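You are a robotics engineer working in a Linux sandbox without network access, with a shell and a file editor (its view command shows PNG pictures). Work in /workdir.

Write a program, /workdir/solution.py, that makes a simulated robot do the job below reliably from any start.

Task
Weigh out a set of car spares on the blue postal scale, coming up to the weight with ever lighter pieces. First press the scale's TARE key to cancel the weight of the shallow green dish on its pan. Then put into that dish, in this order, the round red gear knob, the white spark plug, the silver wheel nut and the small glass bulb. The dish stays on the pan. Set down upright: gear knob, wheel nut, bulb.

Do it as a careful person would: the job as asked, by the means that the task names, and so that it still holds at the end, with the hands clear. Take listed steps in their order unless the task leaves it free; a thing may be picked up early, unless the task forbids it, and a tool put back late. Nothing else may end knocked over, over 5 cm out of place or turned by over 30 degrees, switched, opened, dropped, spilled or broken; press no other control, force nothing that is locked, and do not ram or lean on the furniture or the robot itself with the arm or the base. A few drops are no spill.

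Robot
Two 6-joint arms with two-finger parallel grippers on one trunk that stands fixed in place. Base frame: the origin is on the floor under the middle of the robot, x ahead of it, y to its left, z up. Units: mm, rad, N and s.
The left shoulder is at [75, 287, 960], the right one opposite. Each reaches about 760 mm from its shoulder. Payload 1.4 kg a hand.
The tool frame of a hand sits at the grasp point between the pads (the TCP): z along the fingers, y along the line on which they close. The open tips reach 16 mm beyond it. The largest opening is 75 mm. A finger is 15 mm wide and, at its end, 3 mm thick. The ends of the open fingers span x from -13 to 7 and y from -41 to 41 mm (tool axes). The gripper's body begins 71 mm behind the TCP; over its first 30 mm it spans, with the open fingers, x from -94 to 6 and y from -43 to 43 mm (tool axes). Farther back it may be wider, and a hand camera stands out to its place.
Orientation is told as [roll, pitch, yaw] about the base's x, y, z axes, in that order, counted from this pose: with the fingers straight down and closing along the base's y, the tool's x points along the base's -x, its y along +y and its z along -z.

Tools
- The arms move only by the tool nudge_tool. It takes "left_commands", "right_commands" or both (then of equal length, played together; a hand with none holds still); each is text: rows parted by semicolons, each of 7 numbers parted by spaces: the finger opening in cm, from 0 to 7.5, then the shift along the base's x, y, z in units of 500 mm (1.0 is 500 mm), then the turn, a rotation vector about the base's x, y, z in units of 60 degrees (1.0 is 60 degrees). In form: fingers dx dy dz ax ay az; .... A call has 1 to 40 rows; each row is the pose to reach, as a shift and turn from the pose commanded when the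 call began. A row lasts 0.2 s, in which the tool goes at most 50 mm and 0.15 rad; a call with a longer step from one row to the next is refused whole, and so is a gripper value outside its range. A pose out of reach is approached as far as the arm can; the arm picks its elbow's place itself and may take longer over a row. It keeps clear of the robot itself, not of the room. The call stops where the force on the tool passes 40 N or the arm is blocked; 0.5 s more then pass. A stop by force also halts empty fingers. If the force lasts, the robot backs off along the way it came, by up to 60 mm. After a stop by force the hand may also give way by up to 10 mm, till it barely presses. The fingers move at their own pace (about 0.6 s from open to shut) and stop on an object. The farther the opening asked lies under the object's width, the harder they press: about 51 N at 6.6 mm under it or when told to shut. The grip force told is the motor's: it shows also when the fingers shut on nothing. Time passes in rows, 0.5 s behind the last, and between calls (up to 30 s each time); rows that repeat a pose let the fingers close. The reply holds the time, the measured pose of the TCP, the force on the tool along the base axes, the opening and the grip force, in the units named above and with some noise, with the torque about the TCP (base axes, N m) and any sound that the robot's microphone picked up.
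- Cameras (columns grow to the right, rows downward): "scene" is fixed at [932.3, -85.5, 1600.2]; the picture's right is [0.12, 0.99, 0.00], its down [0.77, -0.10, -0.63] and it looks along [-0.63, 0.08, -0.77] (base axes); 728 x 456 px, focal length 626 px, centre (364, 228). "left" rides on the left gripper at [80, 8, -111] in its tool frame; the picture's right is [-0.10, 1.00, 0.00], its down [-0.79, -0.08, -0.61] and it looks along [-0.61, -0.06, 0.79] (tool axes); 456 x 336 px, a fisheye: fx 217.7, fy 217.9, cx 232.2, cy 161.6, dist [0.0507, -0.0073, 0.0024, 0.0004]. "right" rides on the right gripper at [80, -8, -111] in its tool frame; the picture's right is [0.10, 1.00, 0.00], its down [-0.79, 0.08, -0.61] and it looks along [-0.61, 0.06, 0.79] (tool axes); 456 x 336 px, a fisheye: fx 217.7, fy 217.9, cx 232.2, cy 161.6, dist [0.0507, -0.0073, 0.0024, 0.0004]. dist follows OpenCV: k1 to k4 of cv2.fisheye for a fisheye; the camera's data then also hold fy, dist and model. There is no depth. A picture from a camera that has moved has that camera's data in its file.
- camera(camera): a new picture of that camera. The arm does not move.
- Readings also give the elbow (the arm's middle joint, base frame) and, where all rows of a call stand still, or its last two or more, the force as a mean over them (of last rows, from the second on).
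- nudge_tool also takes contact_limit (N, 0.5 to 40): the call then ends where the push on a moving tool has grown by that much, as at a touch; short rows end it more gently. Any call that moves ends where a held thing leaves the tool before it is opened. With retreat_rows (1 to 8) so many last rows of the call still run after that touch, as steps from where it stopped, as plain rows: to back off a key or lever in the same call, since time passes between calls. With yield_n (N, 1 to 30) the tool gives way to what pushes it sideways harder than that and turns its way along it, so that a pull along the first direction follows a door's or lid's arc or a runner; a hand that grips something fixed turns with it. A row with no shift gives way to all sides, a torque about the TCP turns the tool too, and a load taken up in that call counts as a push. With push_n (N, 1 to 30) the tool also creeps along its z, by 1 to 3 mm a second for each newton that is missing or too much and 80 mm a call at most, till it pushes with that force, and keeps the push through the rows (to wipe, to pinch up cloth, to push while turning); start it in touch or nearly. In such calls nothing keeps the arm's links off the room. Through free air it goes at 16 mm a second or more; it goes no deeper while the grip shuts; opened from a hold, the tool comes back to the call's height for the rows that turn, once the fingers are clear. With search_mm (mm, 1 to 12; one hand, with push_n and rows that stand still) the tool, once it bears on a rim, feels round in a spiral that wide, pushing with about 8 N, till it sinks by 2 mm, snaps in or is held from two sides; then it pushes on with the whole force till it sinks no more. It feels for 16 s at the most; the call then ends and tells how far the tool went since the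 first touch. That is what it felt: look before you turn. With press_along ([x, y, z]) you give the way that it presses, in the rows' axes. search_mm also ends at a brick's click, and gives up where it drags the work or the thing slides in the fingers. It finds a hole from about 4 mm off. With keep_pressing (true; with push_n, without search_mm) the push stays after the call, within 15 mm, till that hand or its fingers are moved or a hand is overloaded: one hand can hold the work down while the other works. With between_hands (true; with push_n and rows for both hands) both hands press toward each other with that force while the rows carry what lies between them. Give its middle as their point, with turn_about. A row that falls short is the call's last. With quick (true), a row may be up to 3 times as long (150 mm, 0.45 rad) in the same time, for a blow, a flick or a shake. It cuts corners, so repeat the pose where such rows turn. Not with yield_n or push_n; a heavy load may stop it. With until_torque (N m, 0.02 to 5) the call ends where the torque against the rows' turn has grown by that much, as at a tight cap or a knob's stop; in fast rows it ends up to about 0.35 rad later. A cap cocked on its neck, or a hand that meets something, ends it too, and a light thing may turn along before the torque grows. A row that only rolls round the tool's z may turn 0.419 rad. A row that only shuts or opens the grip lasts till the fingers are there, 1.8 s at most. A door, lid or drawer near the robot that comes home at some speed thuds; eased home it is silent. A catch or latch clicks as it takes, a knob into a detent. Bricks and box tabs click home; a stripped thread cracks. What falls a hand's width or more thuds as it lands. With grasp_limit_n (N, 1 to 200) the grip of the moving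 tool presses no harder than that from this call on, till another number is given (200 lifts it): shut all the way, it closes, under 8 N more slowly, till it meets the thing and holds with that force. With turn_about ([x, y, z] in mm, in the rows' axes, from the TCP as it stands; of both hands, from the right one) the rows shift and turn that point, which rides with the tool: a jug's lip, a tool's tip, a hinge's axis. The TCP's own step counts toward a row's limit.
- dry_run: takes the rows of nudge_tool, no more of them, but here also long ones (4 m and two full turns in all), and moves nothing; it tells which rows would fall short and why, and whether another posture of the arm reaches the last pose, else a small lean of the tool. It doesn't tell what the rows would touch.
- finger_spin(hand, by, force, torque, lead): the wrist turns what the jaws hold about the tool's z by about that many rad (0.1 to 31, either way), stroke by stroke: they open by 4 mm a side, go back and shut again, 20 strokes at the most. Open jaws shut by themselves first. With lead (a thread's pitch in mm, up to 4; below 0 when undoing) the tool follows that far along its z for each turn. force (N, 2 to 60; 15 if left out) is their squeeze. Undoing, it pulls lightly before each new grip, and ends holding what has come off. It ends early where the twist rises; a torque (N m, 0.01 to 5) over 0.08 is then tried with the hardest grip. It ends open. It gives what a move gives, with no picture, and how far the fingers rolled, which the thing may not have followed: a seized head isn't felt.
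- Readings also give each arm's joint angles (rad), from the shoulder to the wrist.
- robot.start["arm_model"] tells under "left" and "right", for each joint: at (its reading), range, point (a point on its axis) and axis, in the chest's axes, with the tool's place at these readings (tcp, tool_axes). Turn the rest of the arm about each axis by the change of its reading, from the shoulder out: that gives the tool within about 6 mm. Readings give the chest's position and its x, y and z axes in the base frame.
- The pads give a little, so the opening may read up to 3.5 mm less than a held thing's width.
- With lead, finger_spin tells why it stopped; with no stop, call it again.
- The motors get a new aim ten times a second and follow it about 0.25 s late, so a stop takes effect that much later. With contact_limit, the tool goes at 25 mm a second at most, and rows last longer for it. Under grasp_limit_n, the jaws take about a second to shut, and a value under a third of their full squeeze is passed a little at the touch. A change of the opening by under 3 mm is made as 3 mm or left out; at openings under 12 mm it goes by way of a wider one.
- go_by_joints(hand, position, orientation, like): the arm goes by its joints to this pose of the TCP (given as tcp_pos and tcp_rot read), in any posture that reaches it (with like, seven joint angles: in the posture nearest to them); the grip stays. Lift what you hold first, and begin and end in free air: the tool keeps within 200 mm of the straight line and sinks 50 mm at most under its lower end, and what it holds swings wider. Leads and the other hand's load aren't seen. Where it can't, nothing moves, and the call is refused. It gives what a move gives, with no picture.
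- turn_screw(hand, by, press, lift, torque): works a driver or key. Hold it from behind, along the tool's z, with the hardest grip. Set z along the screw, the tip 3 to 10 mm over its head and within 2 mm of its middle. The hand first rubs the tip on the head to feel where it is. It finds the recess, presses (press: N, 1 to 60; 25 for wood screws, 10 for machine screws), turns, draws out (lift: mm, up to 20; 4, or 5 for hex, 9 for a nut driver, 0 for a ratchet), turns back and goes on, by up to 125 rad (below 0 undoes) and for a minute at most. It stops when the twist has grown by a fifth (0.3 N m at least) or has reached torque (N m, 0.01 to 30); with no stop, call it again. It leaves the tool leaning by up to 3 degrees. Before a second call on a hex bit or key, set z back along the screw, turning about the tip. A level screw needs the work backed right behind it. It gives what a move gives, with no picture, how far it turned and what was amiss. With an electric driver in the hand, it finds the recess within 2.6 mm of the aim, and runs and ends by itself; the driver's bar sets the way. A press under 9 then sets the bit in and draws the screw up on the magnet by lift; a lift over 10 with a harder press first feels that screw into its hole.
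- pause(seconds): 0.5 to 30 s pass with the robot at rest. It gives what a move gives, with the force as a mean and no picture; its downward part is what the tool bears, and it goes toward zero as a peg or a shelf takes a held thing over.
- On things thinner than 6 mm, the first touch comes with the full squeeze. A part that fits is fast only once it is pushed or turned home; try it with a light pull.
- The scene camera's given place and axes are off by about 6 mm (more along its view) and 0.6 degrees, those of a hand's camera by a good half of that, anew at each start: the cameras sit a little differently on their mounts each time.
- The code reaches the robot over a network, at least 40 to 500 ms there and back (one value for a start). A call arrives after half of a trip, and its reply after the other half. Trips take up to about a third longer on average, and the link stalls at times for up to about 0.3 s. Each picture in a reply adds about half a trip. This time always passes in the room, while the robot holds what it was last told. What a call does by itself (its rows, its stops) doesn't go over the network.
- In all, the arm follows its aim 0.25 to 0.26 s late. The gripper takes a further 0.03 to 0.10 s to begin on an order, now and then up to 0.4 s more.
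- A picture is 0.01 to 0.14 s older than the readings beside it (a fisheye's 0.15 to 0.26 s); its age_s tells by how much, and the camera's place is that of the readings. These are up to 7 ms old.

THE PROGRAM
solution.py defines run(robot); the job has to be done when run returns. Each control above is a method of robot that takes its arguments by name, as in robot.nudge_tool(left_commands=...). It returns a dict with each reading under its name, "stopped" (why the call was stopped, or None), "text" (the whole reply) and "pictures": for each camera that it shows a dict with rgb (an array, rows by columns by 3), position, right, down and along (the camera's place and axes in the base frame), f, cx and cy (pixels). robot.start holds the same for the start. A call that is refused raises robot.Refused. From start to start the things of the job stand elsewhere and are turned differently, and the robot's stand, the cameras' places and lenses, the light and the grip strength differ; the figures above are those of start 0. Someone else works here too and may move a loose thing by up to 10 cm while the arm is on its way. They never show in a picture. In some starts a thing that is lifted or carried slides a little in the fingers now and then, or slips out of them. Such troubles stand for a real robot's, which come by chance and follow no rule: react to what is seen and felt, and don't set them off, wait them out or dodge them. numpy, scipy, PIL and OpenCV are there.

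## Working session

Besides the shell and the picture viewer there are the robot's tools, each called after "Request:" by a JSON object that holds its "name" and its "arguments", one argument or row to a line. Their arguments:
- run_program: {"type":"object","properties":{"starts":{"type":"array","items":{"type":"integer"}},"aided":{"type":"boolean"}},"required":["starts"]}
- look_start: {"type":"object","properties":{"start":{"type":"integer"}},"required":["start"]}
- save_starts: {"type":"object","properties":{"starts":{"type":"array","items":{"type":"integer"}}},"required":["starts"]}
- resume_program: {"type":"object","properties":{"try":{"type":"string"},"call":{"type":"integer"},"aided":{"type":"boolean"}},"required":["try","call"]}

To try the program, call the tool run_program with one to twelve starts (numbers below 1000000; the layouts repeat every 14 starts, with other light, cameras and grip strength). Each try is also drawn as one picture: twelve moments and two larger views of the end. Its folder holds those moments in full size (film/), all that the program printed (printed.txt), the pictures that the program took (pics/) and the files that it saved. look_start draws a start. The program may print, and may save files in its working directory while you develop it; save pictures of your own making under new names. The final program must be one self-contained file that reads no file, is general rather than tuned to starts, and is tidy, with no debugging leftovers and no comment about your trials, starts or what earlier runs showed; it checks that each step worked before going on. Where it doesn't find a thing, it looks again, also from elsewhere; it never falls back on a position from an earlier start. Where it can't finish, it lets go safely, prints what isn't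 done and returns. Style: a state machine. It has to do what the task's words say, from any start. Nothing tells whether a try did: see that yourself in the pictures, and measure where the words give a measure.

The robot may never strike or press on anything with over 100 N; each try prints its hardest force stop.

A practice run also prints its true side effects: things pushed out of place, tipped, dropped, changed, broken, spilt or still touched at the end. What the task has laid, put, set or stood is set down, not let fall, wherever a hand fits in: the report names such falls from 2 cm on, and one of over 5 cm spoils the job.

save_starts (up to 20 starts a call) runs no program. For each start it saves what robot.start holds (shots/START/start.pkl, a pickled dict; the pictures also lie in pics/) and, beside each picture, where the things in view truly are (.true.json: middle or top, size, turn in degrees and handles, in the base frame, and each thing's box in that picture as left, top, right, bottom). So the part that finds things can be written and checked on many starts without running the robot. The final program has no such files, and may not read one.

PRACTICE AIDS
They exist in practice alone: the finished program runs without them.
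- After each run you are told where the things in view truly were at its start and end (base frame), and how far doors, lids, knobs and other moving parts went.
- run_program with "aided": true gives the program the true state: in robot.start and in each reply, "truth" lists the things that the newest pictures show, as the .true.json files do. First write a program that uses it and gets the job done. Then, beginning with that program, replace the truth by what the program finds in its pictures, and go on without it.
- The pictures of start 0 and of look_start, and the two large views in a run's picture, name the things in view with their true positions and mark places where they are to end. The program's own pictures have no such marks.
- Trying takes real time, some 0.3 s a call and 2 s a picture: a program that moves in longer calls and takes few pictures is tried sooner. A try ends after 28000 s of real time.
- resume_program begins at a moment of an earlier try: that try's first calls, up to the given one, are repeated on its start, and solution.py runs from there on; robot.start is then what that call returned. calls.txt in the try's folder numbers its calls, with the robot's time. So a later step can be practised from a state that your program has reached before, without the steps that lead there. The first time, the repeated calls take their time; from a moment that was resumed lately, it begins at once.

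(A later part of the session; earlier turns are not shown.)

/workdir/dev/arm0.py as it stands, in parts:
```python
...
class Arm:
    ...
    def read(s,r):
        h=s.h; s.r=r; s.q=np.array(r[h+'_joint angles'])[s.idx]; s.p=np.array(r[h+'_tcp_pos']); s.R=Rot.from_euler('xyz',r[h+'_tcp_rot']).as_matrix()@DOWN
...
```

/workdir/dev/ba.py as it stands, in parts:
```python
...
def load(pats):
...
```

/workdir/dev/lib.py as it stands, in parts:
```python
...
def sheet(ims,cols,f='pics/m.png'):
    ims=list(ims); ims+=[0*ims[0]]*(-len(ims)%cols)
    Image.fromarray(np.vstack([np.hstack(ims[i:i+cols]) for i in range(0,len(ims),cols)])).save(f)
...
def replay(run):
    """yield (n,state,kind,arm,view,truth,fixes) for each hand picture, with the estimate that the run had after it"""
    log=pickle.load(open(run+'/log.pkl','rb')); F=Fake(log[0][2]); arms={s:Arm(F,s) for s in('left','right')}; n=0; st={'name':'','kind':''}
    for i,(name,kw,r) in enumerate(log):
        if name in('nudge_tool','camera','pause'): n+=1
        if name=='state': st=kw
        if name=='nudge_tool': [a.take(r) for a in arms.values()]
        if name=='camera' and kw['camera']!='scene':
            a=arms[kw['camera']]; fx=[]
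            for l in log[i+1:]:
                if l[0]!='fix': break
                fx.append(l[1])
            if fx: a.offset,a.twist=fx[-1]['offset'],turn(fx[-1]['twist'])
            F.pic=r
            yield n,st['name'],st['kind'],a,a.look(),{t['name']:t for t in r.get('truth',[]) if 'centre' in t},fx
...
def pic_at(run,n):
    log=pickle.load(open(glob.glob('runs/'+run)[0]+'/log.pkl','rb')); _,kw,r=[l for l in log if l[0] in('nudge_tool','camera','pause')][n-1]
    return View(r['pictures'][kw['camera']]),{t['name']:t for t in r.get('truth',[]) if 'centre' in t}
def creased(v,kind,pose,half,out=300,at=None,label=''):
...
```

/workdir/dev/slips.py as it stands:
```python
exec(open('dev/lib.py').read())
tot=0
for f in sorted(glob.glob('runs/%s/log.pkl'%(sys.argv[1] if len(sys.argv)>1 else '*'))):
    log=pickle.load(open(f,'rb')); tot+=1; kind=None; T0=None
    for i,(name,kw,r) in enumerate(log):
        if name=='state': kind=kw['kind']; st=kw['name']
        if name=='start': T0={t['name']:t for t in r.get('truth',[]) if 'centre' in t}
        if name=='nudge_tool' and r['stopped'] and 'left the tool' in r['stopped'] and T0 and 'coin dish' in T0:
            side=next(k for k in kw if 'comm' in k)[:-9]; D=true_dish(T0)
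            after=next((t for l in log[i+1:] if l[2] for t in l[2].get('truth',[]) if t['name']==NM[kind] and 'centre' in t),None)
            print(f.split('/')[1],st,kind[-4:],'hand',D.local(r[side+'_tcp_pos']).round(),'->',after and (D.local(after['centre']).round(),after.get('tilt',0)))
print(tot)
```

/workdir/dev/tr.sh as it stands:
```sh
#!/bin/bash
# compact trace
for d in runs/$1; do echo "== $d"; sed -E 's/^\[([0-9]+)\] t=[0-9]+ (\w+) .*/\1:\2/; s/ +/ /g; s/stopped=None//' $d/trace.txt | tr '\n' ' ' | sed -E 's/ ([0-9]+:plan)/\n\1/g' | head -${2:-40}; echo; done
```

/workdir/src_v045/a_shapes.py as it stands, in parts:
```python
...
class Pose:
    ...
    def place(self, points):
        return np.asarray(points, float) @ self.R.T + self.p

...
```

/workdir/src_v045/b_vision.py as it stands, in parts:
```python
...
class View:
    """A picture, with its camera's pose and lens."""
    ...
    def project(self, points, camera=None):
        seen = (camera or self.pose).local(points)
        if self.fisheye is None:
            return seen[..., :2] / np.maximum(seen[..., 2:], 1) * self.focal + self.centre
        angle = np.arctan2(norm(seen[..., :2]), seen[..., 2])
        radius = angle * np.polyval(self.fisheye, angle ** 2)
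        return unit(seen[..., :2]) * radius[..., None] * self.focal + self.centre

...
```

Request:
{"name": "run_program", "arguments": {
  "starts": [330,331,332,333,334,335,336,337,338,339,340,341],
  "aided": true
}}

```text
start 330: the program ran to its end; ended at 525 s after 144 calls; force stops 0; side effects: spark plug was let fall 3 cm into its place; picture: runs/046_start330/film.png
truly, at the start (base frame, mm): postal scale tare key middle [436.0, -41.0, 809.0], slid to -0.0 (shut 0.0, open 3.0); gear knob middle [444.0, -183.0, 804.0], turned -167.0 degrees; coin dish top [546.0, 23.0, 819.0], turned 4.0 degrees; spark plug middle [560.0, -107.0, 789.0], turned -87.0 degrees; wheel nut middle [385.0, 236.0, 793.0], turned -11.0 degrees; tail lamp bulb middle [606.0, 176.0, 790.0], turned -129.0 degrees; postal scale middle [518.0, 21.0, 798.0], turned -86.0 degrees; coin dish middle [546.0, 23.0, 822.0], turned 4.0 degrees
truly, at the end (base frame, mm): postal scale tare key middle [436.0, -41.0, 808.0], slid to -0.0 (shut 0.0, open 3.0); gear knob middle [610.0, 33.0, 844.0], turned -97.0 degrees; coin dish top [546.0, 23.0, 819.0], turned 4.0 degrees; spark plug middle [532.0, -82.0, 789.0], turned 87.0 degrees; wheel nut middle [385.0, 236.0, 793.0], turned -11.0 degrees; tail lamp bulb middle [606.0, 176.0, 790.0], turned -129.0 degrees; postal scale middle [518.0, 21.0, 798.0], turned -86.0 degrees
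truly, parts that move: postal scale tare key slides from 0 (shut) to 3 (open) mm: -0 at the start, -0 to 3 on the way, -0 at the end; postage meter print key slides from 0 (shut) to 3 (open) mm: -0 at the start, -0 to -0 on the way, -0 at the end
carry: stopped in row 7 (left hand): the held thing left the tool; the commanded pose is now the measured one
carry: stopped in row 6 (left hand): the held thing left the tool; the commanded pose is now the measured one
carry: stopped in row 5 (right hand): the held thing left the tool; the commanded pose is now the measured one
approach: the spark plug is not where it was
Giving up: too many tries to get at the spark plug
Not done: spark plug, wheel nut, bulb

start 331: the program ran to its end; ended at 358 s after 135 calls; force stops 0; side effects: none; picture: runs/046_start331/film.png
truly, at the start (base frame, mm): postal scale tare key middle [410.0, -53.0, 809.0], slid to -0.0 (shut 0.0, open 3.0); gear knob middle [382.0, -218.0, 804.0], turned 89.0 degrees; coin dish top [521.0, 8.0, 819.0], turned 3.0 degrees; spark plug middle [536.0, -325.0, 789.0], turned -80.0 degrees; wheel nut middle [407.0, 171.0, 793.0], turned -90.0 degrees; tail lamp bulb middle [419.0, 302.0, 790.0], turned 169.0 degrees; postal scale middle [493.0, 6.0, 798.0], turned -87.0 degrees; coin dish middle [521.0, 8.0, 822.0], turned 3.0 degrees; rubber stamp middle [672.0, -94.0, 819.0], turned -87.0 degrees; envelope middle [686.0, 97.0, 782.0], turned -85.0 degrees
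truly, at the end (base frame, mm): postal scale tare key middle [410.0, -53.0, 809.0], slid to -0.0 (shut 0.0, open 3.0); gear knob middle [468.0, -3.0, 844.0], turned 87.0 degrees; coin dish top [521.0, 8.0, 819.0], turned 3.0 degrees; spark plug middle [548.0, -13.0, 829.0], turned -76.0 degrees; wheel nut middle [562.0, 21.0, 833.0], turned -122.0 degrees; tail lamp bulb middle [526.0, 24.0, 830.0], turned 14.0 degrees; postal scale middle [493.0, 6.0, 798.0], turned -87.0 degrees; coin dish middle [521.0, 8.0, 822.0], turned 3.0 degrees
truly, parts that move: postal scale tare key slides from 0 (shut) to 3 (open) mm: -0 at the start, -0 to 3 on the way, -0 at the end; postage meter print key slides from 0 (shut) to 3 (open) mm: -0 at the start, -0 to -0 on the way, -0 at the end; postage meter rate key slides from 0 (shut) to 3 (open) mm: -0 at the start, -0 to -0 on the way, -0 at the end
Done.

start 332: the program ran to its end; ended at 333 s after 137 calls; force stops 0; side effects: none; picture: runs/046_start332/film.png
truly, at the start (base frame, mm): postal scale tare key middle [420.0, -87.0, 809.0], slid to -0.0 (shut 0.0, open 3.0); gear knob middle [530.0, -215.0, 804.0], turned -160.0 degrees; coin dish top [537.0, -40.0, 819.0], turned -4.0 degrees; spark plug middle [437.0, -321.0, 789.0], turned 50.0 degrees; wheel nut middle [408.0, 201.0, 793.0], turned -65.0 degrees; tail lamp bulb middle [532.0, 122.0, 790.0], turned 120.0 degrees; postal scale middle [510.0, -38.0, 798.0], turned -94.0 degrees; coin dish middle [537.0, -40.0, 822.0], turned -4.0 degrees; rubber stamp middle [674.0, -160.0, 819.0], turned -94.0 degrees
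truly, at the end (base frame, mm): postal scale tare key middle [420.0, -87.0, 809.0], slid to -0.0 (shut 0.0, open 3.0); gear knob middle [597.0, -34.0, 844.0], turned -160.0 degrees; coin dish top [537.0, -41.0, 819.0], turned -4.0 degrees; spark plug middle [523.0, -65.0, 829.0], turned 89.0 degrees; wheel nut middle [544.0, -27.0, 833.0], turned -91.0 degrees; tail lamp bulb middle [498.0, -21.0, 830.0], turned 29.0 degrees; postal scale middle [510.0, -38.0, 798.0], turned -94.0 degrees; coin dish middle [537.0, -41.0, 822.0], turned -4.0 degrees
truly, parts that move: postal scale tare key slides from 0 (shut) to 3 (open) mm: -0 at the start, -0 to 3 on the way, -0 at the end; postage meter print key slides from 0 (shut) to 3 (open) mm: -0 at the start, -0 to -0 on the way, -0 at the end
Done.

start 333: the program ran to its end; ended at 434 s after 155 calls; force stops 0; side effects: none; picture: runs/046_start333/film.png
truly, at the start (base frame, mm): postal scale tare key middle [438.0, -24.0, 809.0], slid to -0.0 (shut 0.0, open 3.0); gear knob middle [412.0, -253.0, 804.0], turned 70.0 degrees; coin dish top [549.0, 36.0, 819.0], turned 3.0 degrees; spark plug middle [607.0, -190.0, 789.0], turned 49.0 degrees; wheel nut middle [428.0, 322.0, 793.0], turned 92.0 degrees; tail lamp bulb middle [592.0, 274.0, 790.0], turned -103.0 degrees; postal scale middle [522.0, 35.0, 798.0], turned -87.0 degrees; coin dish middle [549.0, 36.0, 822.0], turned 3.0 degrees; rubber stamp middle [699.0, -67.0, 819.0], turned -87.0 degrees
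truly, at the end (base frame, mm): postal scale tare key middle [438.0, -24.0, 809.0], slid to -0.0 (shut 0.0, open 3.0); gear knob middle [603.0, 46.0, 844.0], turned 100.0 degrees; coin dish top [549.0, 36.0, 819.0], turned 3.0 degrees; spark plug middle [504.0, 37.0, 829.0], turned 179.0 degrees; wheel nut middle [543.0, 59.0, 833.0], turned 90.0 degrees; tail lamp bulb middle [550.0, 11.0, 830.0], turned -90.0 degrees; postal scale middle [522.0, 35.0, 798.0], turned -87.0 degrees
truly, parts that move: postal scale tare key slides from 0 (shut) to 3 (open) mm: -0 at the start, -0 to 3 on the way, -0 at the end; postage meter print key slides from 0 (shut) to 3 (open) mm: -0 at the start, -0 to -0 on the way, -0 at the end; postage meter rate key slides from 0 (shut) to 3 (open) mm: -0 at the start, -0 to -0 on the way, -0 at the end
descend: the wheel nut is not where it was
Done.

start 334: the program ran to its end; ended at 299 s after 133 calls; force stops 0; side effects: none; picture: runs/046_start334/film.png
truly, at the start (base frame, mm): postal scale tare key middle [389.0, 158.0, 809.0], slid to -0.0 (shut 0.0, open 3.0); gear knob middle [461.0, 51.0, 804.0], turned 43.0 degrees; coin dish top [443.0, 273.0, 819.0], turned 39.0 degrees; spark plug middle [612.0, 126.0, 789.0], turned -27.0 degrees; wheel nut middle [217.0, 409.0, 793.0], turned 40.0 degrees; tail lamp bulb middle [233.0, 468.0, 790.0], turned -117.0 degrees; coin dish middle [443.0, 273.0, 822.0], turned 39.0 degrees; postal scale middle [421.0, 255.0, 798.0], turned -51.0 degrees; envelope middle [524.0, 442.0, 782.0], turned -49.0 degrees; envelope middle [359.0, 644.0, 782.0], turned -55.0 degrees; rubber stamp middle [624.0, 279.0, 819.0], turned -51.0 degrees
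truly, at the end (base frame, mm): postal scale tare key middle [389.0, 158.0, 809.0], slid to -0.0 (shut 0.0, open 3.0); gear knob middle [399.0, 240.0, 844.0], turned -152.0 degrees; coin dish top [443.0, 273.0, 819.0], turned 39.0 degrees; spark plug middle [476.0, 267.0, 829.0], turned 135.0 degrees; wheel nut middle [431.0, 282.0, 833.0], turned 134.0 degrees; tail lamp bulb middle [460.0, 312.0, 830.0], turned 0.0 degrees; coin dish middle [443.0, 273.0, 822.0], turned 39.0 degrees; postal scale middle [421.0, 255.0, 798.0], turned -51.0 degrees; envelope middle [524.0, 442.0, 782.0], turned -49.0 degrees; envelope middle [359.0, 644.0, 782.0], turned -55.0 degrees; rubber stamp middle [624.0, 279.0, 819.0], turned -51.0 degrees
truly, parts that move: postal scale tare key slides from 0 (shut) to 3 (open) mm: -0 at the start, -0 to 3 on the way, -0 at the end; postage meter print key slides from 0 (shut) to 3 (open) mm: -0 at the start, -0 to -0 on the way, -0 at the end; postage meter rate key slides from 0 (shut) to 3 (open) mm: -0 at the start, -0 to -0 on the way, -0 at the end
Done.

start 335: the program ran to its end; ended at 358 s after 155 calls; force stops 0; side effects: none; picture: runs/046_start335/film.png
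truly, at the start (base frame, mm): postal scale tare key middle [437.0, -99.0, 809.0], slid to -0.0 (shut 0.0, open 3.0); gear knob middle [396.0, -328.0, 804.0], turned 21.0 degrees; coin dish top [554.0, -49.0, 819.0], turned -2.0 degrees; spark plug middle [613.0, -364.0, 789.0], turned 17.0 degrees; wheel nut middle [548.0, 99.0, 793.0], turned -42.0 degrees; tail lamp bulb middle [625.0, 228.0, 790.0], turned -42.0 degrees; postal scale middle [526.0, -47.0, 798.0], turned -92.0 degrees; coin dish middle [554.0, -49.0, 822.0], turned -2.0 degrees; rubber stamp middle [694.0, -165.0, 819.0], turned -92.0 degrees
truly, at the end (base frame, mm): postal scale tare key middle [437.0, -99.0, 809.0], slid to -0.0 (shut 0.0, open 3.0); gear knob middle [609.0, -60.0, 844.0], turned 51.0 degrees; coin dish top [554.0, -49.0, 819.0], turned -2.0 degrees; spark plug middle [533.0, -72.0, 829.0], turned 90.0 degrees; wheel nut middle [508.0, -30.0, 833.0], turned -2.0 degrees; tail lamp bulb middle [556.0, -25.0, 830.0], turned -121.0 degrees; postal scale middle [526.0, -47.0, 798.0], turned -92.0 degrees; coin dish middle [554.0, -49.0, 822.0], turned -2.0 degrees
truly, parts that move: postal scale tare key slides from 0 (shut) to 3 (open) mm: -0 at the start, -0 to 3 on the way, -0 at the end; postage meter print key slides from 0 (shut) to 3 (open) mm: -0 at the start, -0 to -0 on the way, -0 at the end
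Done.

start 336: the program ran to its end; ended at 375 s after 155 calls; force stops 0; side effects: none; picture: runs/046_start336/film.png
truly, at the start (base frame, mm): postal scale tare key middle [410.0, -78.0, 809.0], slid to -0.0 (shut 0.0, open 3.0); gear knob middle [457.0, -282.0, 804.0], turned -74.0 degrees; coin dish top [523.0, -21.0, 819.0], turned 1.0 degrees; spark plug middle [524.0, -333.0, 789.0], turned -171.0 degrees; wheel nut middle [382.0, 277.0, 793.0], turned -122.0 degrees; tail lamp bulb middle [504.0, 308.0, 790.0], turned 75.0 degrees; postal scale middle [495.0, -22.0, 798.0], turned -89.0 degrees; coin dish middle [523.0, -21.0, 822.0], turned 1.0 degrees; rubber stamp middle [670.0, -128.0, 819.0], turned -89.0 degrees; envelope middle [691.0, 63.0, 782.0], turned -87.0 degrees
truly, at the end (base frame, mm): postal scale tare key middle [410.0, -78.0, 809.0], slid to -0.0 (shut 0.0, open 3.0); gear knob middle [568.0, -37.0, 844.0], turned -62.0 degrees; coin dish top [522.0, -20.0, 819.0], turned 1.0 degrees; spark plug middle [536.0, 8.0, 829.0], turned -76.0 degrees; wheel nut middle [470.0, 3.0, 833.0], turned -119.0 degrees; tail lamp bulb middle [490.0, -51.0, 830.0], turned 45.0 degrees; postal scale middle [495.0, -22.0, 798.0], turned -89.0 degrees; coin dish middle [522.0, -20.0, 822.0], turned 1.0 degrees
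truly, parts that move: postal scale tare key slides from 0 (shut) to 3 (open) mm: -0 at the start, -0 to 3 on the way, -0 at the end; postage meter print key slides from 0 (shut) to 3 (open) mm: -0 at the start, -0 to -0 on the way, -0 at the end; postage meter rate key slides from 0 (shut) to 3 (open) mm: -0 at the start, -0 to -0 on the way, -0 at the end
Done.

start 337: the program ran to its end; ended at 350 s after 136 calls; force stops 0; side effects: none; picture: runs/046_start337/film.png
truly, at the start (base frame, mm): postal scale tare key middle [428.0, -89.0, 809.0], slid to -0.0 (shut 0.0, open 3.0); gear knob middle [514.0, -207.0, 804.0], turned -4.0 degrees; coin dish top [539.0, -27.0, 819.0], turned 3.0 degrees; spark plug middle [435.0, -241.0, 789.0], turned 22.0 degrees; wheel nut middle [410.0, 206.0, 793.0], turned 153.0 degrees; tail lamp bulb middle [489.0, 155.0, 790.0], turned 111.0 degrees; postal scale middle [511.0, -29.0, 798.0], turned -87.0 degrees; coin dish middle [539.0, -27.0, 822.0], turned 3.0 degrees; rubber stamp middle [690.0, -128.0, 819.0], turned -87.0 degrees; envelope middle [704.0, 63.0, 782.0], turned -85.0 degrees
truly, at the end (base frame, mm): postal scale tare key middle [428.0, -89.0, 809.0], slid to -0.0 (shut 0.0, open 3.0); gear knob middle [596.0, -29.0, 844.0], turned -5.0 degrees; coin dish top [539.0, -27.0, 819.0], turned 3.0 degrees; spark plug middle [516.0, -55.0, 829.0], turned 104.0 degrees; wheel nut middle [542.0, -8.0, 833.0], turned 134.0 degrees; tail lamp bulb middle [497.0, -11.0, 830.0], turned 44.0 degrees; postal scale middle [511.0, -29.0, 798.0], turned -87.0 degrees; coin dish middle [539.0, -27.0, 822.0], turned 3.0 degrees
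truly, parts that move: postal scale tare key slides from 0 (shut) to 3 (open) mm: -0 at the start, -0 to 3 on the way, -0 at the end; postage meter print key slides from 0 (shut) to 3 (open) mm: -0 at the start, -0 to -0 on the way, -0 at the end; postage meter rate key slides from 0 (shut) to 3 (open) mm: -0 at the start, -0 to -0 on the way, -0 at the end
Done.

start 338: the program ran to its end; ended at 340 s after 137 calls; force stops 0; side effects: none; picture: runs/046_start338/film.png
truly, at the start (base frame, mm): postal scale tare key middle [475.0, -63.0, 809.0], slid to -0.0 (shut 0.0, open 3.0); gear knob middle [552.0, -313.0, 804.0], turned 3.0 degrees; coin dish top [587.0, -5.0, 819.0], turned 1.0 degrees; spark plug middle [606.0, -154.0, 789.0], turned -39.0 degrees; wheel nut middle [511.0, 272.0, 793.0], turned -51.0 degrees; tail lamp bulb middle [567.0, 138.0, 790.0], turned 25.0 degrees; postal scale middle [560.0, -6.0, 798.0], turned -89.0 degrees; coin dish middle [587.0, -5.0, 822.0], turned 1.0 degrees
truly, at the end (base frame, mm): postal scale tare key middle [475.0, -63.0, 809.0], slid to -0.0 (shut 0.0, open 3.0); gear knob middle [630.0, 26.0, 844.0], turned 33.0 degrees; coin dish top [587.0, -5.0, 819.0], turned 1.0 degrees; spark plug middle [600.0, -27.0, 829.0], turned -91.0 degrees; wheel nut middle [539.0, -25.0, 833.0], turned -61.0 degrees; tail lamp bulb middle [557.0, 12.0, 830.0], turned 44.0 degrees
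truly, parts that move: postal scale tare key slides from 0 (shut) to 3 (open) mm: -0 at the start, -0 to 3 on the way, -0 at the end; postage meter print key slides from 0 (shut) to 3 (open) mm: -0 at the start, -0 to -0 on the way, -0 at the end
Done.

start 339: the program ran to its end; ended at 322 s after 144 calls; force stops 0; side effects: none; picture: runs/046_start339/film.png
truly, at the start (base frame, mm): postal scale tare key middle [453.0, -86.0, 809.0], slid to -0.0 (shut 0.0, open 3.0); gear knob middle [485.0, -282.0, 804.0], turned -46.0 degrees; coin dish top [562.0, -22.0, 819.0], turned 5.0 degrees; spark plug middle [627.0, -232.0, 789.0], turned 67.0 degrees; wheel nut middle [429.0, 262.0, 793.0], turned -2.0 degrees; tail lamp bulb middle [515.0, 219.0, 790.0], turned -17.0 degrees; postal scale middle [534.0, -24.0, 798.0], turned -85.0 degrees; coin dish middle [562.0, -22.0, 822.0], turned 5.0 degrees
truly, at the end (base frame, mm): postal scale tare key middle [453.0, -86.0, 809.0], slid to -0.0 (shut 0.0, open 3.0); gear knob middle [624.0, -27.0, 844.0], turned -32.0 degrees; coin dish top [562.0, -22.0, 819.0], turned 5.0 degrees; spark plug middle [538.0, -49.0, 829.0], turned 103.0 degrees; wheel nut middle [576.0, -8.0, 833.0], turned -46.0 degrees; tail lamp bulb middle [524.0, -9.0, 830.0], turned 74.0 degrees
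truly, parts that move: postal scale tare key slides from 0 (shut) to 3 (open) mm: -0 at the start, -0 to 3 on the way, -0 at the end; postage meter print key slides from 0 (shut) to 3 (open) mm: -0 at the start, -0 to -0 on the way, -0 at the end; postage meter rate key slides from 0 (shut) to 3 (open) mm: -0 at the start, -0 to -0 on the way, -0 at the end
Done.

start 340: the program ran to its end; ended at 406 s after 176 calls; force stops 0; side effects: none; picture: runs/046_start340/film.png
truly, at the start (base frame, mm): postal scale tare key middle [464.0, -158.0, 809.0], slid to -0.0 (shut 0.0, open 3.0); gear knob middle [522.0, -289.0, 804.0], turned -90.0 degrees; coin dish top [583.0, -114.0, 819.0], turned -5.0 degrees; spark plug middle [619.0, -379.0, 789.0], turned -1.0 degrees; wheel nut middle [514.0, 46.0, 793.0], turned 121.0 degrees; tail lamp bulb middle [553.0, 217.0, 790.0], turned -152.0 degrees; postal scale middle [555.0, -112.0, 798.0], turned -95.0 degrees; coin dish middle [583.0, -114.0, 822.0], turned -5.0 degrees; rubber stamp middle [717.0, -238.0, 819.0], turned -95.0 degrees
truly, at the end (base frame, mm): postal scale tare key middle [464.0, -158.0, 809.0], slid to -0.0 (shut 0.0, open 3.0); gear knob middle [642.0, -106.0, 844.0], turned -91.0 degrees; coin dish top [583.0, -114.0, 819.0], turned -5.0 degrees; spark plug middle [559.0, -137.0, 829.0], turned -89.0 degrees; wheel nut middle [591.0, -90.0, 833.0], turned 120.0 degrees; tail lamp bulb middle [547.0, -92.0, 830.0], turned -135.0 degrees; postal scale middle [555.0, -112.0, 798.0], turned -95.0 degrees; coin dish middle [583.0, -114.0, 822.0], turned -5.0 degrees
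truly, parts that move: postal scale tare key slides from 0 (shut) to 3 (open) mm: -0 at the start, -0 to 3 on the way, -0 at the end; postage meter print key slides from 0 (shut) to 3 (open) mm: -0 at the start, -0 to -0 on the way, -0 at the end; postage meter rate key slides from 0 (shut) to 3 (open) mm: -0 at the start, -0 to -0 on the way, -0 at the end
descend: a pose is out of the right arm's reach
Done.

start 341: the program ran to its end; ended at 661 s after 225 calls; force stops 0; side effects: bulb1 tipped; picture: runs/046_start341/film.png
truly, at the start (base frame, mm): postal scale tare key middle [492.0, -54.0, 809.0], slid to -0.0 (shut 0.0, open 3.0); gear knob middle [640.0, -182.0, 804.0], turned -45.0 degrees; coin dish top [601.0, 11.0, 819.0], turned 5.0 degrees; spark plug middle [534.0, -292.0, 789.0], turned -154.0 degrees; wheel nut middle [521.0, 242.0, 793.0], turned -18.0 degrees; tail lamp bulb middle [548.0, 168.0, 790.0], turned -127.0 degrees; postal scale middle [573.0, 9.0, 798.0], turned -85.0 degrees; coin dish middle [601.0, 11.0, 822.0], turned 5.0 degrees
truly, at the end (base frame, mm): postal scale tare key middle [492.0, -54.0, 809.0], slid to -0.0 (shut 0.0, open 3.0); gear knob middle [650.0, 3.0, 844.0], turned -30.0 degrees; coin dish top [601.0, 11.0, 819.0], turned 5.0 degrees; spark plug middle [584.0, 34.0, 829.0], turned -89.0 degrees; wheel nut middle [606.0, -12.0, 833.0], turned -99.0 degrees; tail lamp bulb middle [557.0, -13.0, 829.0], turned 161.0 degrees
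truly, parts that move: postal scale tare key slides from 0 (shut) to 3 (open) mm: -0 at the start, -0 to 3 on the way, -0 at the end; postage meter print key slides from 0 (shut) to 3 (open) mm: -0 at the start, -0 to -0 on the way, -0 at the end
carry: stopped in row 7 (left hand): the held thing left the tool; the commanded pose is now the measured one
carry: stopped in row 4 (left hand): the held thing left the tool; the commanded pose is now the measured one
Done.
```

```bash
cd /workdir && dev/tr.sh 046_start330 | cut -c1-420; dev/tr.sh 046_start341 | cut -c1-420; python3 dev/slips.py '0[1-4]*' | tail -45
```

```text
== runs/046_start330
0:survey fit 0.89 fit 0.71 fit 0.58 fit 0.46 1:tare dish 0.92 dish 0.89 dish 0.78 dish 0.81  ['heard: click'] dish 0.84 display 34
19:plan  l h-60 l37 o75 [ 438. -179. 810.]>h-15 l38 c5/8 at [55. 0. 30.] 19:approach dish 0.9 dish 0.95
25:plan  l h-60 l37 o75 [ 438. -179. 810.]>h-15 l38 c6/8 at [55. -0. 30.] 25:approach fit 0.88 27:descend fit 0.86 fit 0.89 35:close width 42.9 36:aim  l >h-15 l38 r2 c6/8 at [55. -0. 30.] 36:carry   carry: stopped in row 7 (left hand): the held thing left the tool; the commanded pose is now the measured one 39:recover 40:survey fit 0.82 fit 0.71 fit 0.59 fit 0.47
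42:plan  l h-45 l38 o75 [ 467. -149. 810.]>h-15 l38 c5/8 at [55. -0. 30.] 42:approach fit 0.86 44:descend fit 0.86 fit 0.74 fit 0.75 55:close width 42.8 56:aim  l >h-15 l38 c5/7 at [55. -0. 30.] 56:carry   carry: stopped in row 6 (left hand): the held thing left the tool; the commanded pose is now the measured one 58:recover 59:survey fit 0.72 fit 0.7 fit 0.58 fit 0.48
61:plan  r h-70 l-0 o75 [ 530. -152. 802.]>h45 l40 c2/19 at [ -90. -240. -19.] 61:approach fit 0.8 63:descend fit 0.73 fit 0.72 fit 0.7 75:close width 41.5 76:aim  r >h45 l41 c2/19 at [ -90. -240. -19.] 76:carry 78:set_down rest [0.6 0.7 1.3] 86:inspect fit 0.83 87:survey fit 0.77 fit 0.71 fit 0.59 fit 0.47
89:plan  r h91 l-15 o75 [ 471. -219. 802.]>h45 l49 r-14 c3/7 at [55. -0. 31.] 89:approach fit 0.83 91:descend fit 0.64 fit 0.75 99:close width 41.4 100:aim  r >h45 l49 r-14 c3/9 at [55. -0. 31.] 100:carry 102:set_down dish 0.7 dish 0.61 rest [5.5 1.5 3.1] 111:inspect fit 0.7 112:survey fit 0.81 fit 0.71 fit 0.59 fit 0.47
114:plan  r h4 l23 r7 o29 [ 542. -102. 789.]>h30 l23 c24/25 at [-35. 12. 9.] 114:approach fit 0.71 116:descend fit 0.66 rest [2.9 0.8 1.3] fit 0.55 126:close width 14.5 127:aim  r >h30 l23 c24/24 at [-35. 12. 9.] 127:carry   carry: stopped in row 5 (right hand): the held thing left the tool; the commanded pose is now the measured one 129:recover 130:survey fit 0.84 fit 0.62 fit 0.58 fit 0.47
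132:plan  r SLIDE h-80 l0 o75 [512. -74. 789.]>h-80 l0 c98/98 at [ -44. -149. -31.] 132:approach fit None approach: the spark plug is not where it was 134:recover 135:survey fit 0.82 fit 0.62 fit 0.58 fit 0.48
137:plan 137:seek fit 0.57
139:plan 139:seek fit 0.52
141:plan 141:seek fit 0.58
143:plan Giving up: too many tries to get at the spark plug 143:finish Not done: spark plug, wheel nut, bulb 
== runs/046_start341
0:survey fit 0.89 fit 0.58 fit 0.75 fit 0.6 1:tare dish 0.78 dish 0.9 dish 0.82 dish 0.75  ['heard: click'] dish 0.79 display 34
18:plan  r h15 l45 o75 [ 640. -184. 810.]>h30 l45 c10/13 at [ 45. -18. 30.] 18:approach fit 0.84 20:descend fit 0.8 fit 0.72 28:close width 43.0 29:aim  r >h30 l45 c10/18 at [ 45. -18. 30.] 29:carry 32:set_down dish 0.84 dish 0.54 rest [1.6 0.3 0.5] 42:inspect fit 0.81 43:survey fit 0.77 fit 0.58 fit 0.76 fit 0.57
45:plan  r h-64 l38 o46 [ 527. -286. 789.]>h0 l38 c8/9 at [-35. 24. 9.] 45:approach fit 0.64 47:descend fit 0.61 rest [-3.3 -1.2 -1.2] fit 0.52 rest [0.8 1.3 0.9] fit 0.55 62:close width 14.6 63:aim  r >h0 l37 c8/9 at [-35. 24. 9.] 63:carry 65:set_down dish 0.93 dish 0.8 rest [3.9 2.7 0.1] 74:inspect fit 0.55 75:survey fit 0.76 fit 0.69 fit 0.77 fit 0.57
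77:plan  l h-20 l30 o50 [524. 244. 789.]>h-15 l38 c3/9 at [ -5. -18. 10.] 77:approach dish 0.75 dish 0.78
82:plan  l h-20 l30 o50 [524. 244. 789.]>h-15 l38 c3/9 at [ -5. -18. 10.] 82:approach fit 0.5 84:descend fit 0.61 rest [ 1.6 -0.6 2.7] fit 0.64 rest [-0. -0.7 0.8] fit 0.63 97:close width 19.6 98:aim  l >h-15 l38 c3/8 at [ -5. -18. 10.] 98:carry   carry: stopped in row 7 (left hand): the held thing left the tool; the commanded pose is now the measured one 100:recover 101:survey fit 0.76 fit 0.69 fit 0.75 fit 0.64
103:plan  l h-80 l38 o50 [600. 178. 790.]>h75 l29 c7/48 at [-90. 240. -28.] 103:approach fit 0.78 105:descend fit 0.48 rest [-0.6 -4.2 3.1] fit 0.43 rest [ 0.1 0.6 -0.6] fit 0.47 rest [ 0.3 -1.3 1.8] fit 0.44 125:close width 22.0 126:aim  l >h75 l30 c7/47 at [-90. 240. -28.] 126:carry 129:set_down rest [-1.1 -1.3 0.5] 137:inspect fit 0.64 138:survey fit 0.78 fit 0.7 fit 0.75 fit 0.63
140:plan  l h75 l-30 o50 [492. 243. 790.]>h0 l40 c13/27 at [ -5. -24. 17.] 140:approach fit 0.67 142:descend fit 0.54 rest [ 4.4 0.4 12. ] fit 0.54 rest [-0.8 1.7 1.9] fit 0.53 158:close width 22.4 159:aim  l >h-15 l40 c13/31 at [ -5. -24. 15.] 159:carry 161:set_down dish 0.97 dish 0.95 rest [ 3.5 -0.8 1.8] 171:inspect fit 0.62 172:survey fit 0.75 fit 0.7 fit 0.75 fit 0.42
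174:plan 174:seek fit 0.52
176:plan  l h-60 l30 o50 [537. 147. 790.]>h-45 l30 c3/8 at [-45. -24. 10.] 176:approach fit 0.81 179:descend fit 0.87 rest [-2.6 -0.6 0.9] fit 0.68 188:close width 20.8 189:aim  l >h-45 l30 c3/7 at [-45. -24. 10.] 189:carry   carry: stopped in row 4 (left hand): the held thing left the tool; the commanded pose is now the measured one 190:recover 191:survey fit 0.75 fit 0.7 fit 0.59 fit 0.34
193:plan  l h-65 l30 o50 [537. 143. 790.]>h-45 l30 c3/8 at [-45. -24. 10.] 193:approach fit 0.8 195:descend fit 0.76 rest [ 2.1 -0.7 0.7] fit 0.69 205:close width 20.8 206:aim  l >h-45 l30 c3/8 at [-45. -24. 10.] 206:carry 208:set_down dish 0.87 dish 0.92 rest [-0.6 -0.4 0.8] 217:inspect fit 0.78 218:survey fit 0.75 fit 0.66 fit 0.6 fit 0.38
220:plan 220:seek fit 0.46
222:plan  r h14 l38 o41 [611. -9. 830.]>h90 l-38 c37/64 at [ -90. -360. -28.] 222:approach fit 0.5
224:plan 224:finish Done. 
014_start5 carry plug hand [ -98. -277.    1.] -> (array([ -94., -295.,  -31.]), 0)
015_start11 carry plug hand [  54. -180.    7.] -> (array([  40., -229.,  -33.]), 90)
015_start14 carry knob hand [  18. -160.   37.] -> (array([  -4., -172.,  -21.]), 68)
017_start5 carry knob hand [-183. -260.  190.] -> (array([-220., -249., -900.]), 180)
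018_start0 carry plug hand [  28. -148.   33.] -> (array([  36., -176.,  -33.]), 90)
018_start0 carry plug hand [  31. -168.   -2.] -> (array([  37., -175.,  -33.]), 90)
018_start5 recover knob hand [  33. -192.   56.] -> (array([  33., -194.,  -16.]), 0)
023_start111 carry  nut hand [25. 99. 53.] -> (array([-34., 138., -30.]), 90)
023_start134 carry knob hand [  36. -102.   58.] -> (array([ -42., -331.,  -18.]), 103)
024_start37 carry knob hand [ -71. -114.   56.] -> (array([ -63., -130.,  -21.]), 68)
024_start37 carry plug hand [   5. -283.    7.] -> (array([  11., -309.,  -31.]), 0)
024_start42 carry plug hand [ -65. -231.   15.] -> (array([ -76., -263.,  -31.]), 0)
027_start10 carry plug hand [ -40. -278.   -0.] -> (array([ -49., -271.,  -31.]), 0)
027_start3 carry  nut hand [-100.  292.    3.] -> (array([-88., 292., -27.]), 0)
028_start10 carry knob hand [ 48. -94.  64.] -> (array([  55., -144.,  -21.]), 68)
031_start46 carry knob hand [   7. -125.   47.] -> (array([  -5., -180.,  -21.]), 68)
031_start46 carry  nut hand [-79. 163.   9.] -> (array([-81., 157., -27.]), 0)
031_start49 carry knob hand [-14. -62.  72.] -> (array([ -57., -123.,  -21.]), 68)
032_start62 carry knob hand [-35. -84.  56.] -> (array([ -36., -136.,  -16.]), 0)
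032_start63 carry knob hand [-136. -150.   24.] -> (array([-119., -148.,    1.]), 1)
032_start63 carry knob hand [-43. -81.  74.] -> (array([-127., -160.,  -21.]), 68)
034_start81 carry knob hand [ -75. -195.   36.] -> (array([-101., -239.,  -16.]), 0)
034_start83 carry plug hand [  76. -218.   34.] -> (array([  85., -243.,  -30.]), 69)
038_start302 carry plug hand [-10. -94.  50.] -> (array([  -9., -148.,  -33.]), 90)
039_start316 carry  nut hand [-131.  221.    0.] -> (array([-142.,  223.,  -27.]), 0)
039_start317 carry  nut hand [-10.  99.  41.] -> (array([-45., 114., -30.]), 90)
039_start323 carry knob hand [  24. -116.   47.] -> (array([  22., -128.,  -21.]), 68)
039_start323 carry knob hand [  26. -178.   10.] -> (array([  27., -128.,  -21.]), 68)
046_start330 carry knob hand [ -60. -158.   30.] -> (array([ -85., -171.,  -16.]), 0)
046_start330 carry knob hand [ -29. -120.   56.] -> (array([ -26., -175.,  -18.]), 103)
046_start330 carry plug hand [  -8. -110.   48.] -> (array([ -21., -104.,  -31.]), 180)
046_start341 carry  nut hand [ -4. 129.  29.] -> (array([ 11., 162., -30.]), 90)
046_start341 carry bulb hand [-56. 138.  -4.] -> (array([-57., 141., -31.]), 90)
197
```

```bash
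cd /workdir && cat dev/lib.py | head -60; cat > /tmp/b.py <<'E'
exec(open('dev/lib.py').read())
ims=[]
for run in ['046_start341','046_start340','046_start339','046_start338','046_start337']:
    log=pickle.load(open(f'runs/{run}/log.pkl','rb')); n=0; c=0
    for i,(name,kw,r) in enumerate(log):
        if name in('nudge_tool','camera','pause'): n+=1
        if name=='camera': last=r['pictures'][kw['camera']]
        if name=='fix' and not kw['dish'] and kw['kind']=='bulb' and kw['ok']:
            v=View(last); P=Pose(*kw['pose']); C=Pose(*kw['cam']); a,b=v.project(P.place([0,0,-5]),C)
            im=cv2.getRectSubPix(np.uint8(last['rgb']),(100,100),(float(a),float(b))); im=cv2.resize(im,(300,300),interpolation=cv2.INTER_CUBIC)
            cv2.putText(im,f'{run[-3:]} {n}',(2,12),0,0.45,(0,0,0),1); ims.append(im)
sheet(ims[:12],4)
E
python3 /tmp/b.py
```

```text
import sys,pickle,json,time,glob,os
exec(''.join(open(f).read() for f in sorted(glob.glob('/workdir/src/[a-e]_*.py'))))
from PIL import Image
np.set_printoptions(suppress=True,linewidth=200,precision=1)
NM={'gear knob':'gear knob','spark plug':'spark plug','wheel nut':'wheel nut','bulb':'tail lamp bulb'}
def tr(n):
    d=json.load(open(f'shots/{n}/pics/000_scene.true.json'))
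    d=d if isinstance(d,list) else d['things']
    return {t['name']:t for t in d if 'centre' in t}
def true_pose(k,T):
    t=T[NM[k.name]]; tilt,h=k.rests[0]; yaw=t['yaw']*DEG+{'spark plug':-np.pi/2,'bulb':np.pi/2}.get(k.name,0)
    R=attitude(yaw,tilt); p=np.array([*t['centre'][:2],TABLE+h])
    if tilt: p=p-R[:,2]*sum(k.ends)/2
    return Pose(p,R)
def true_dish(T): return Pose(np.array([*T['coin dish']['centre'][:2],DISH_FLOOR]),attitude(T['coin dish']['yaw']*DEG))
def overlay(v,pieces,pose,half,out=300,img=None,cam=None,label='',at=None):
    cam=cam or v.pose
    c=v.project(pose.p if at is None else at,cam); z=out/(2*half)
    M=np.array([[z,0,out/2-z*c[0]],[0,z,out/2-z*c[1]]])
    im=cv2.warpAffine((v.rgb if img is None else np.dstack([img*255]*3)).astype(np.uint8),M,(out,out),flags=cv2.INTER_CUBIC)
    if pieces:
        P,N,K=outline(v,cam,pieces,pose); uv=v.project(pose.place(P),cam)
        s,cl=find_edges(v,uv,N,np.array([c for c,_ in pieces])[K],1.5)
        for (a,b),ss,cc in zip(uv@M[:,:2].T+M[:,2],s,cl):
            if 1<=a<out-1 and 1<=b<out-1: im[int(b):int(b)+2,int(a):int(a)+2]=(0,255,255) if cc>.5 and abs(ss)<1 else (255,0,255)
    cv2.putText(im,label,(2,12),0,0.42,(0,0,0),3);cv2.putText(im,label,(2,12),0,0.42,(255,255,0),1)
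    return im
def sheet(ims,cols,f='pics/m.png'):
    ims=list(ims); ims+=[0*ims[0]]*(-len(ims)%cols)
    Image.fromarray(np.vstack([np.hstack(ims[i:i+cols]) for i in range(0,len(ims),cols)])).save(f)
class Fake:
    def __init__(s,st): s.start=st; s.pic=None
    def camera(s,camera): return s.pic
def replay(run):
    """yield (n,state,kind,arm,view,truth,fixes) for each hand picture, with the estimate that the run had after it"""
    log=pickle.load(open(run+'/log.pkl','rb')); F=Fake(log[0][2]); arms={s:Arm(F,s) for s in('left','right')}; n=0; st={'name':'','kind':''}
    for i,(name,kw,r) in enumerate(log):
        if name in('nudge_tool','camera','pause'): n+=1
        if name=='state': st=kw
        if name=='nudge_tool': [a.take(r) for a in arms.values()]
        if name=='camera' and kw['camera']!='scene':
            a=arms[kw['camera']]; fx=[]
            for l in log[i+1:]:
                if l[0]!='fix': break
                fx.append(l[1])
            if fx: a.offset,a.twist=fx[-1]['offset'],turn(fx[-1]['twist'])
            F.pic=r
            yield n,st['name'],st['kind'],a,a.look(),{t['name']:t for t in r.get('truth',[]) if 'centre' in t},fx
import builtins
def cached(pat='*'):
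    for f in sorted(sum((glob.glob(f'cache/{p}.pkl') for p in pat.split(',')),[])):
        yield from pickle.load(open(f,'rb'))
def view_of(c):
    v=View(c['pic']); v.pose=Pose(*c['cam']); v.free=c['free'].astype(np.float32); return v
def pic_at(run,n):
    log=pickle.load(open(glob.glob('runs/'+run)[0]+'/log.pkl','rb')); _,kw,r=[l for l in log if l[0] in('nudge_tool','camera','pause')][n-1]
    return View(r['pictures'][kw['camera']]),{t['name']:t for t in r.get('truth',[]) if 'centre' in t}
def creased(v,kind,pose,half,out=300,at=None,label=''):
    im=overlay(v,None,pose,half,out,at=at,label=label); c=v.project(pose.p if at is None else at); z=out/(2*half)
    s,e,*faces=dashes(kind.creases); shown=np.any(np.sum((pose.local(v.pose.p)-s)*faces,-1)>0,0)
```

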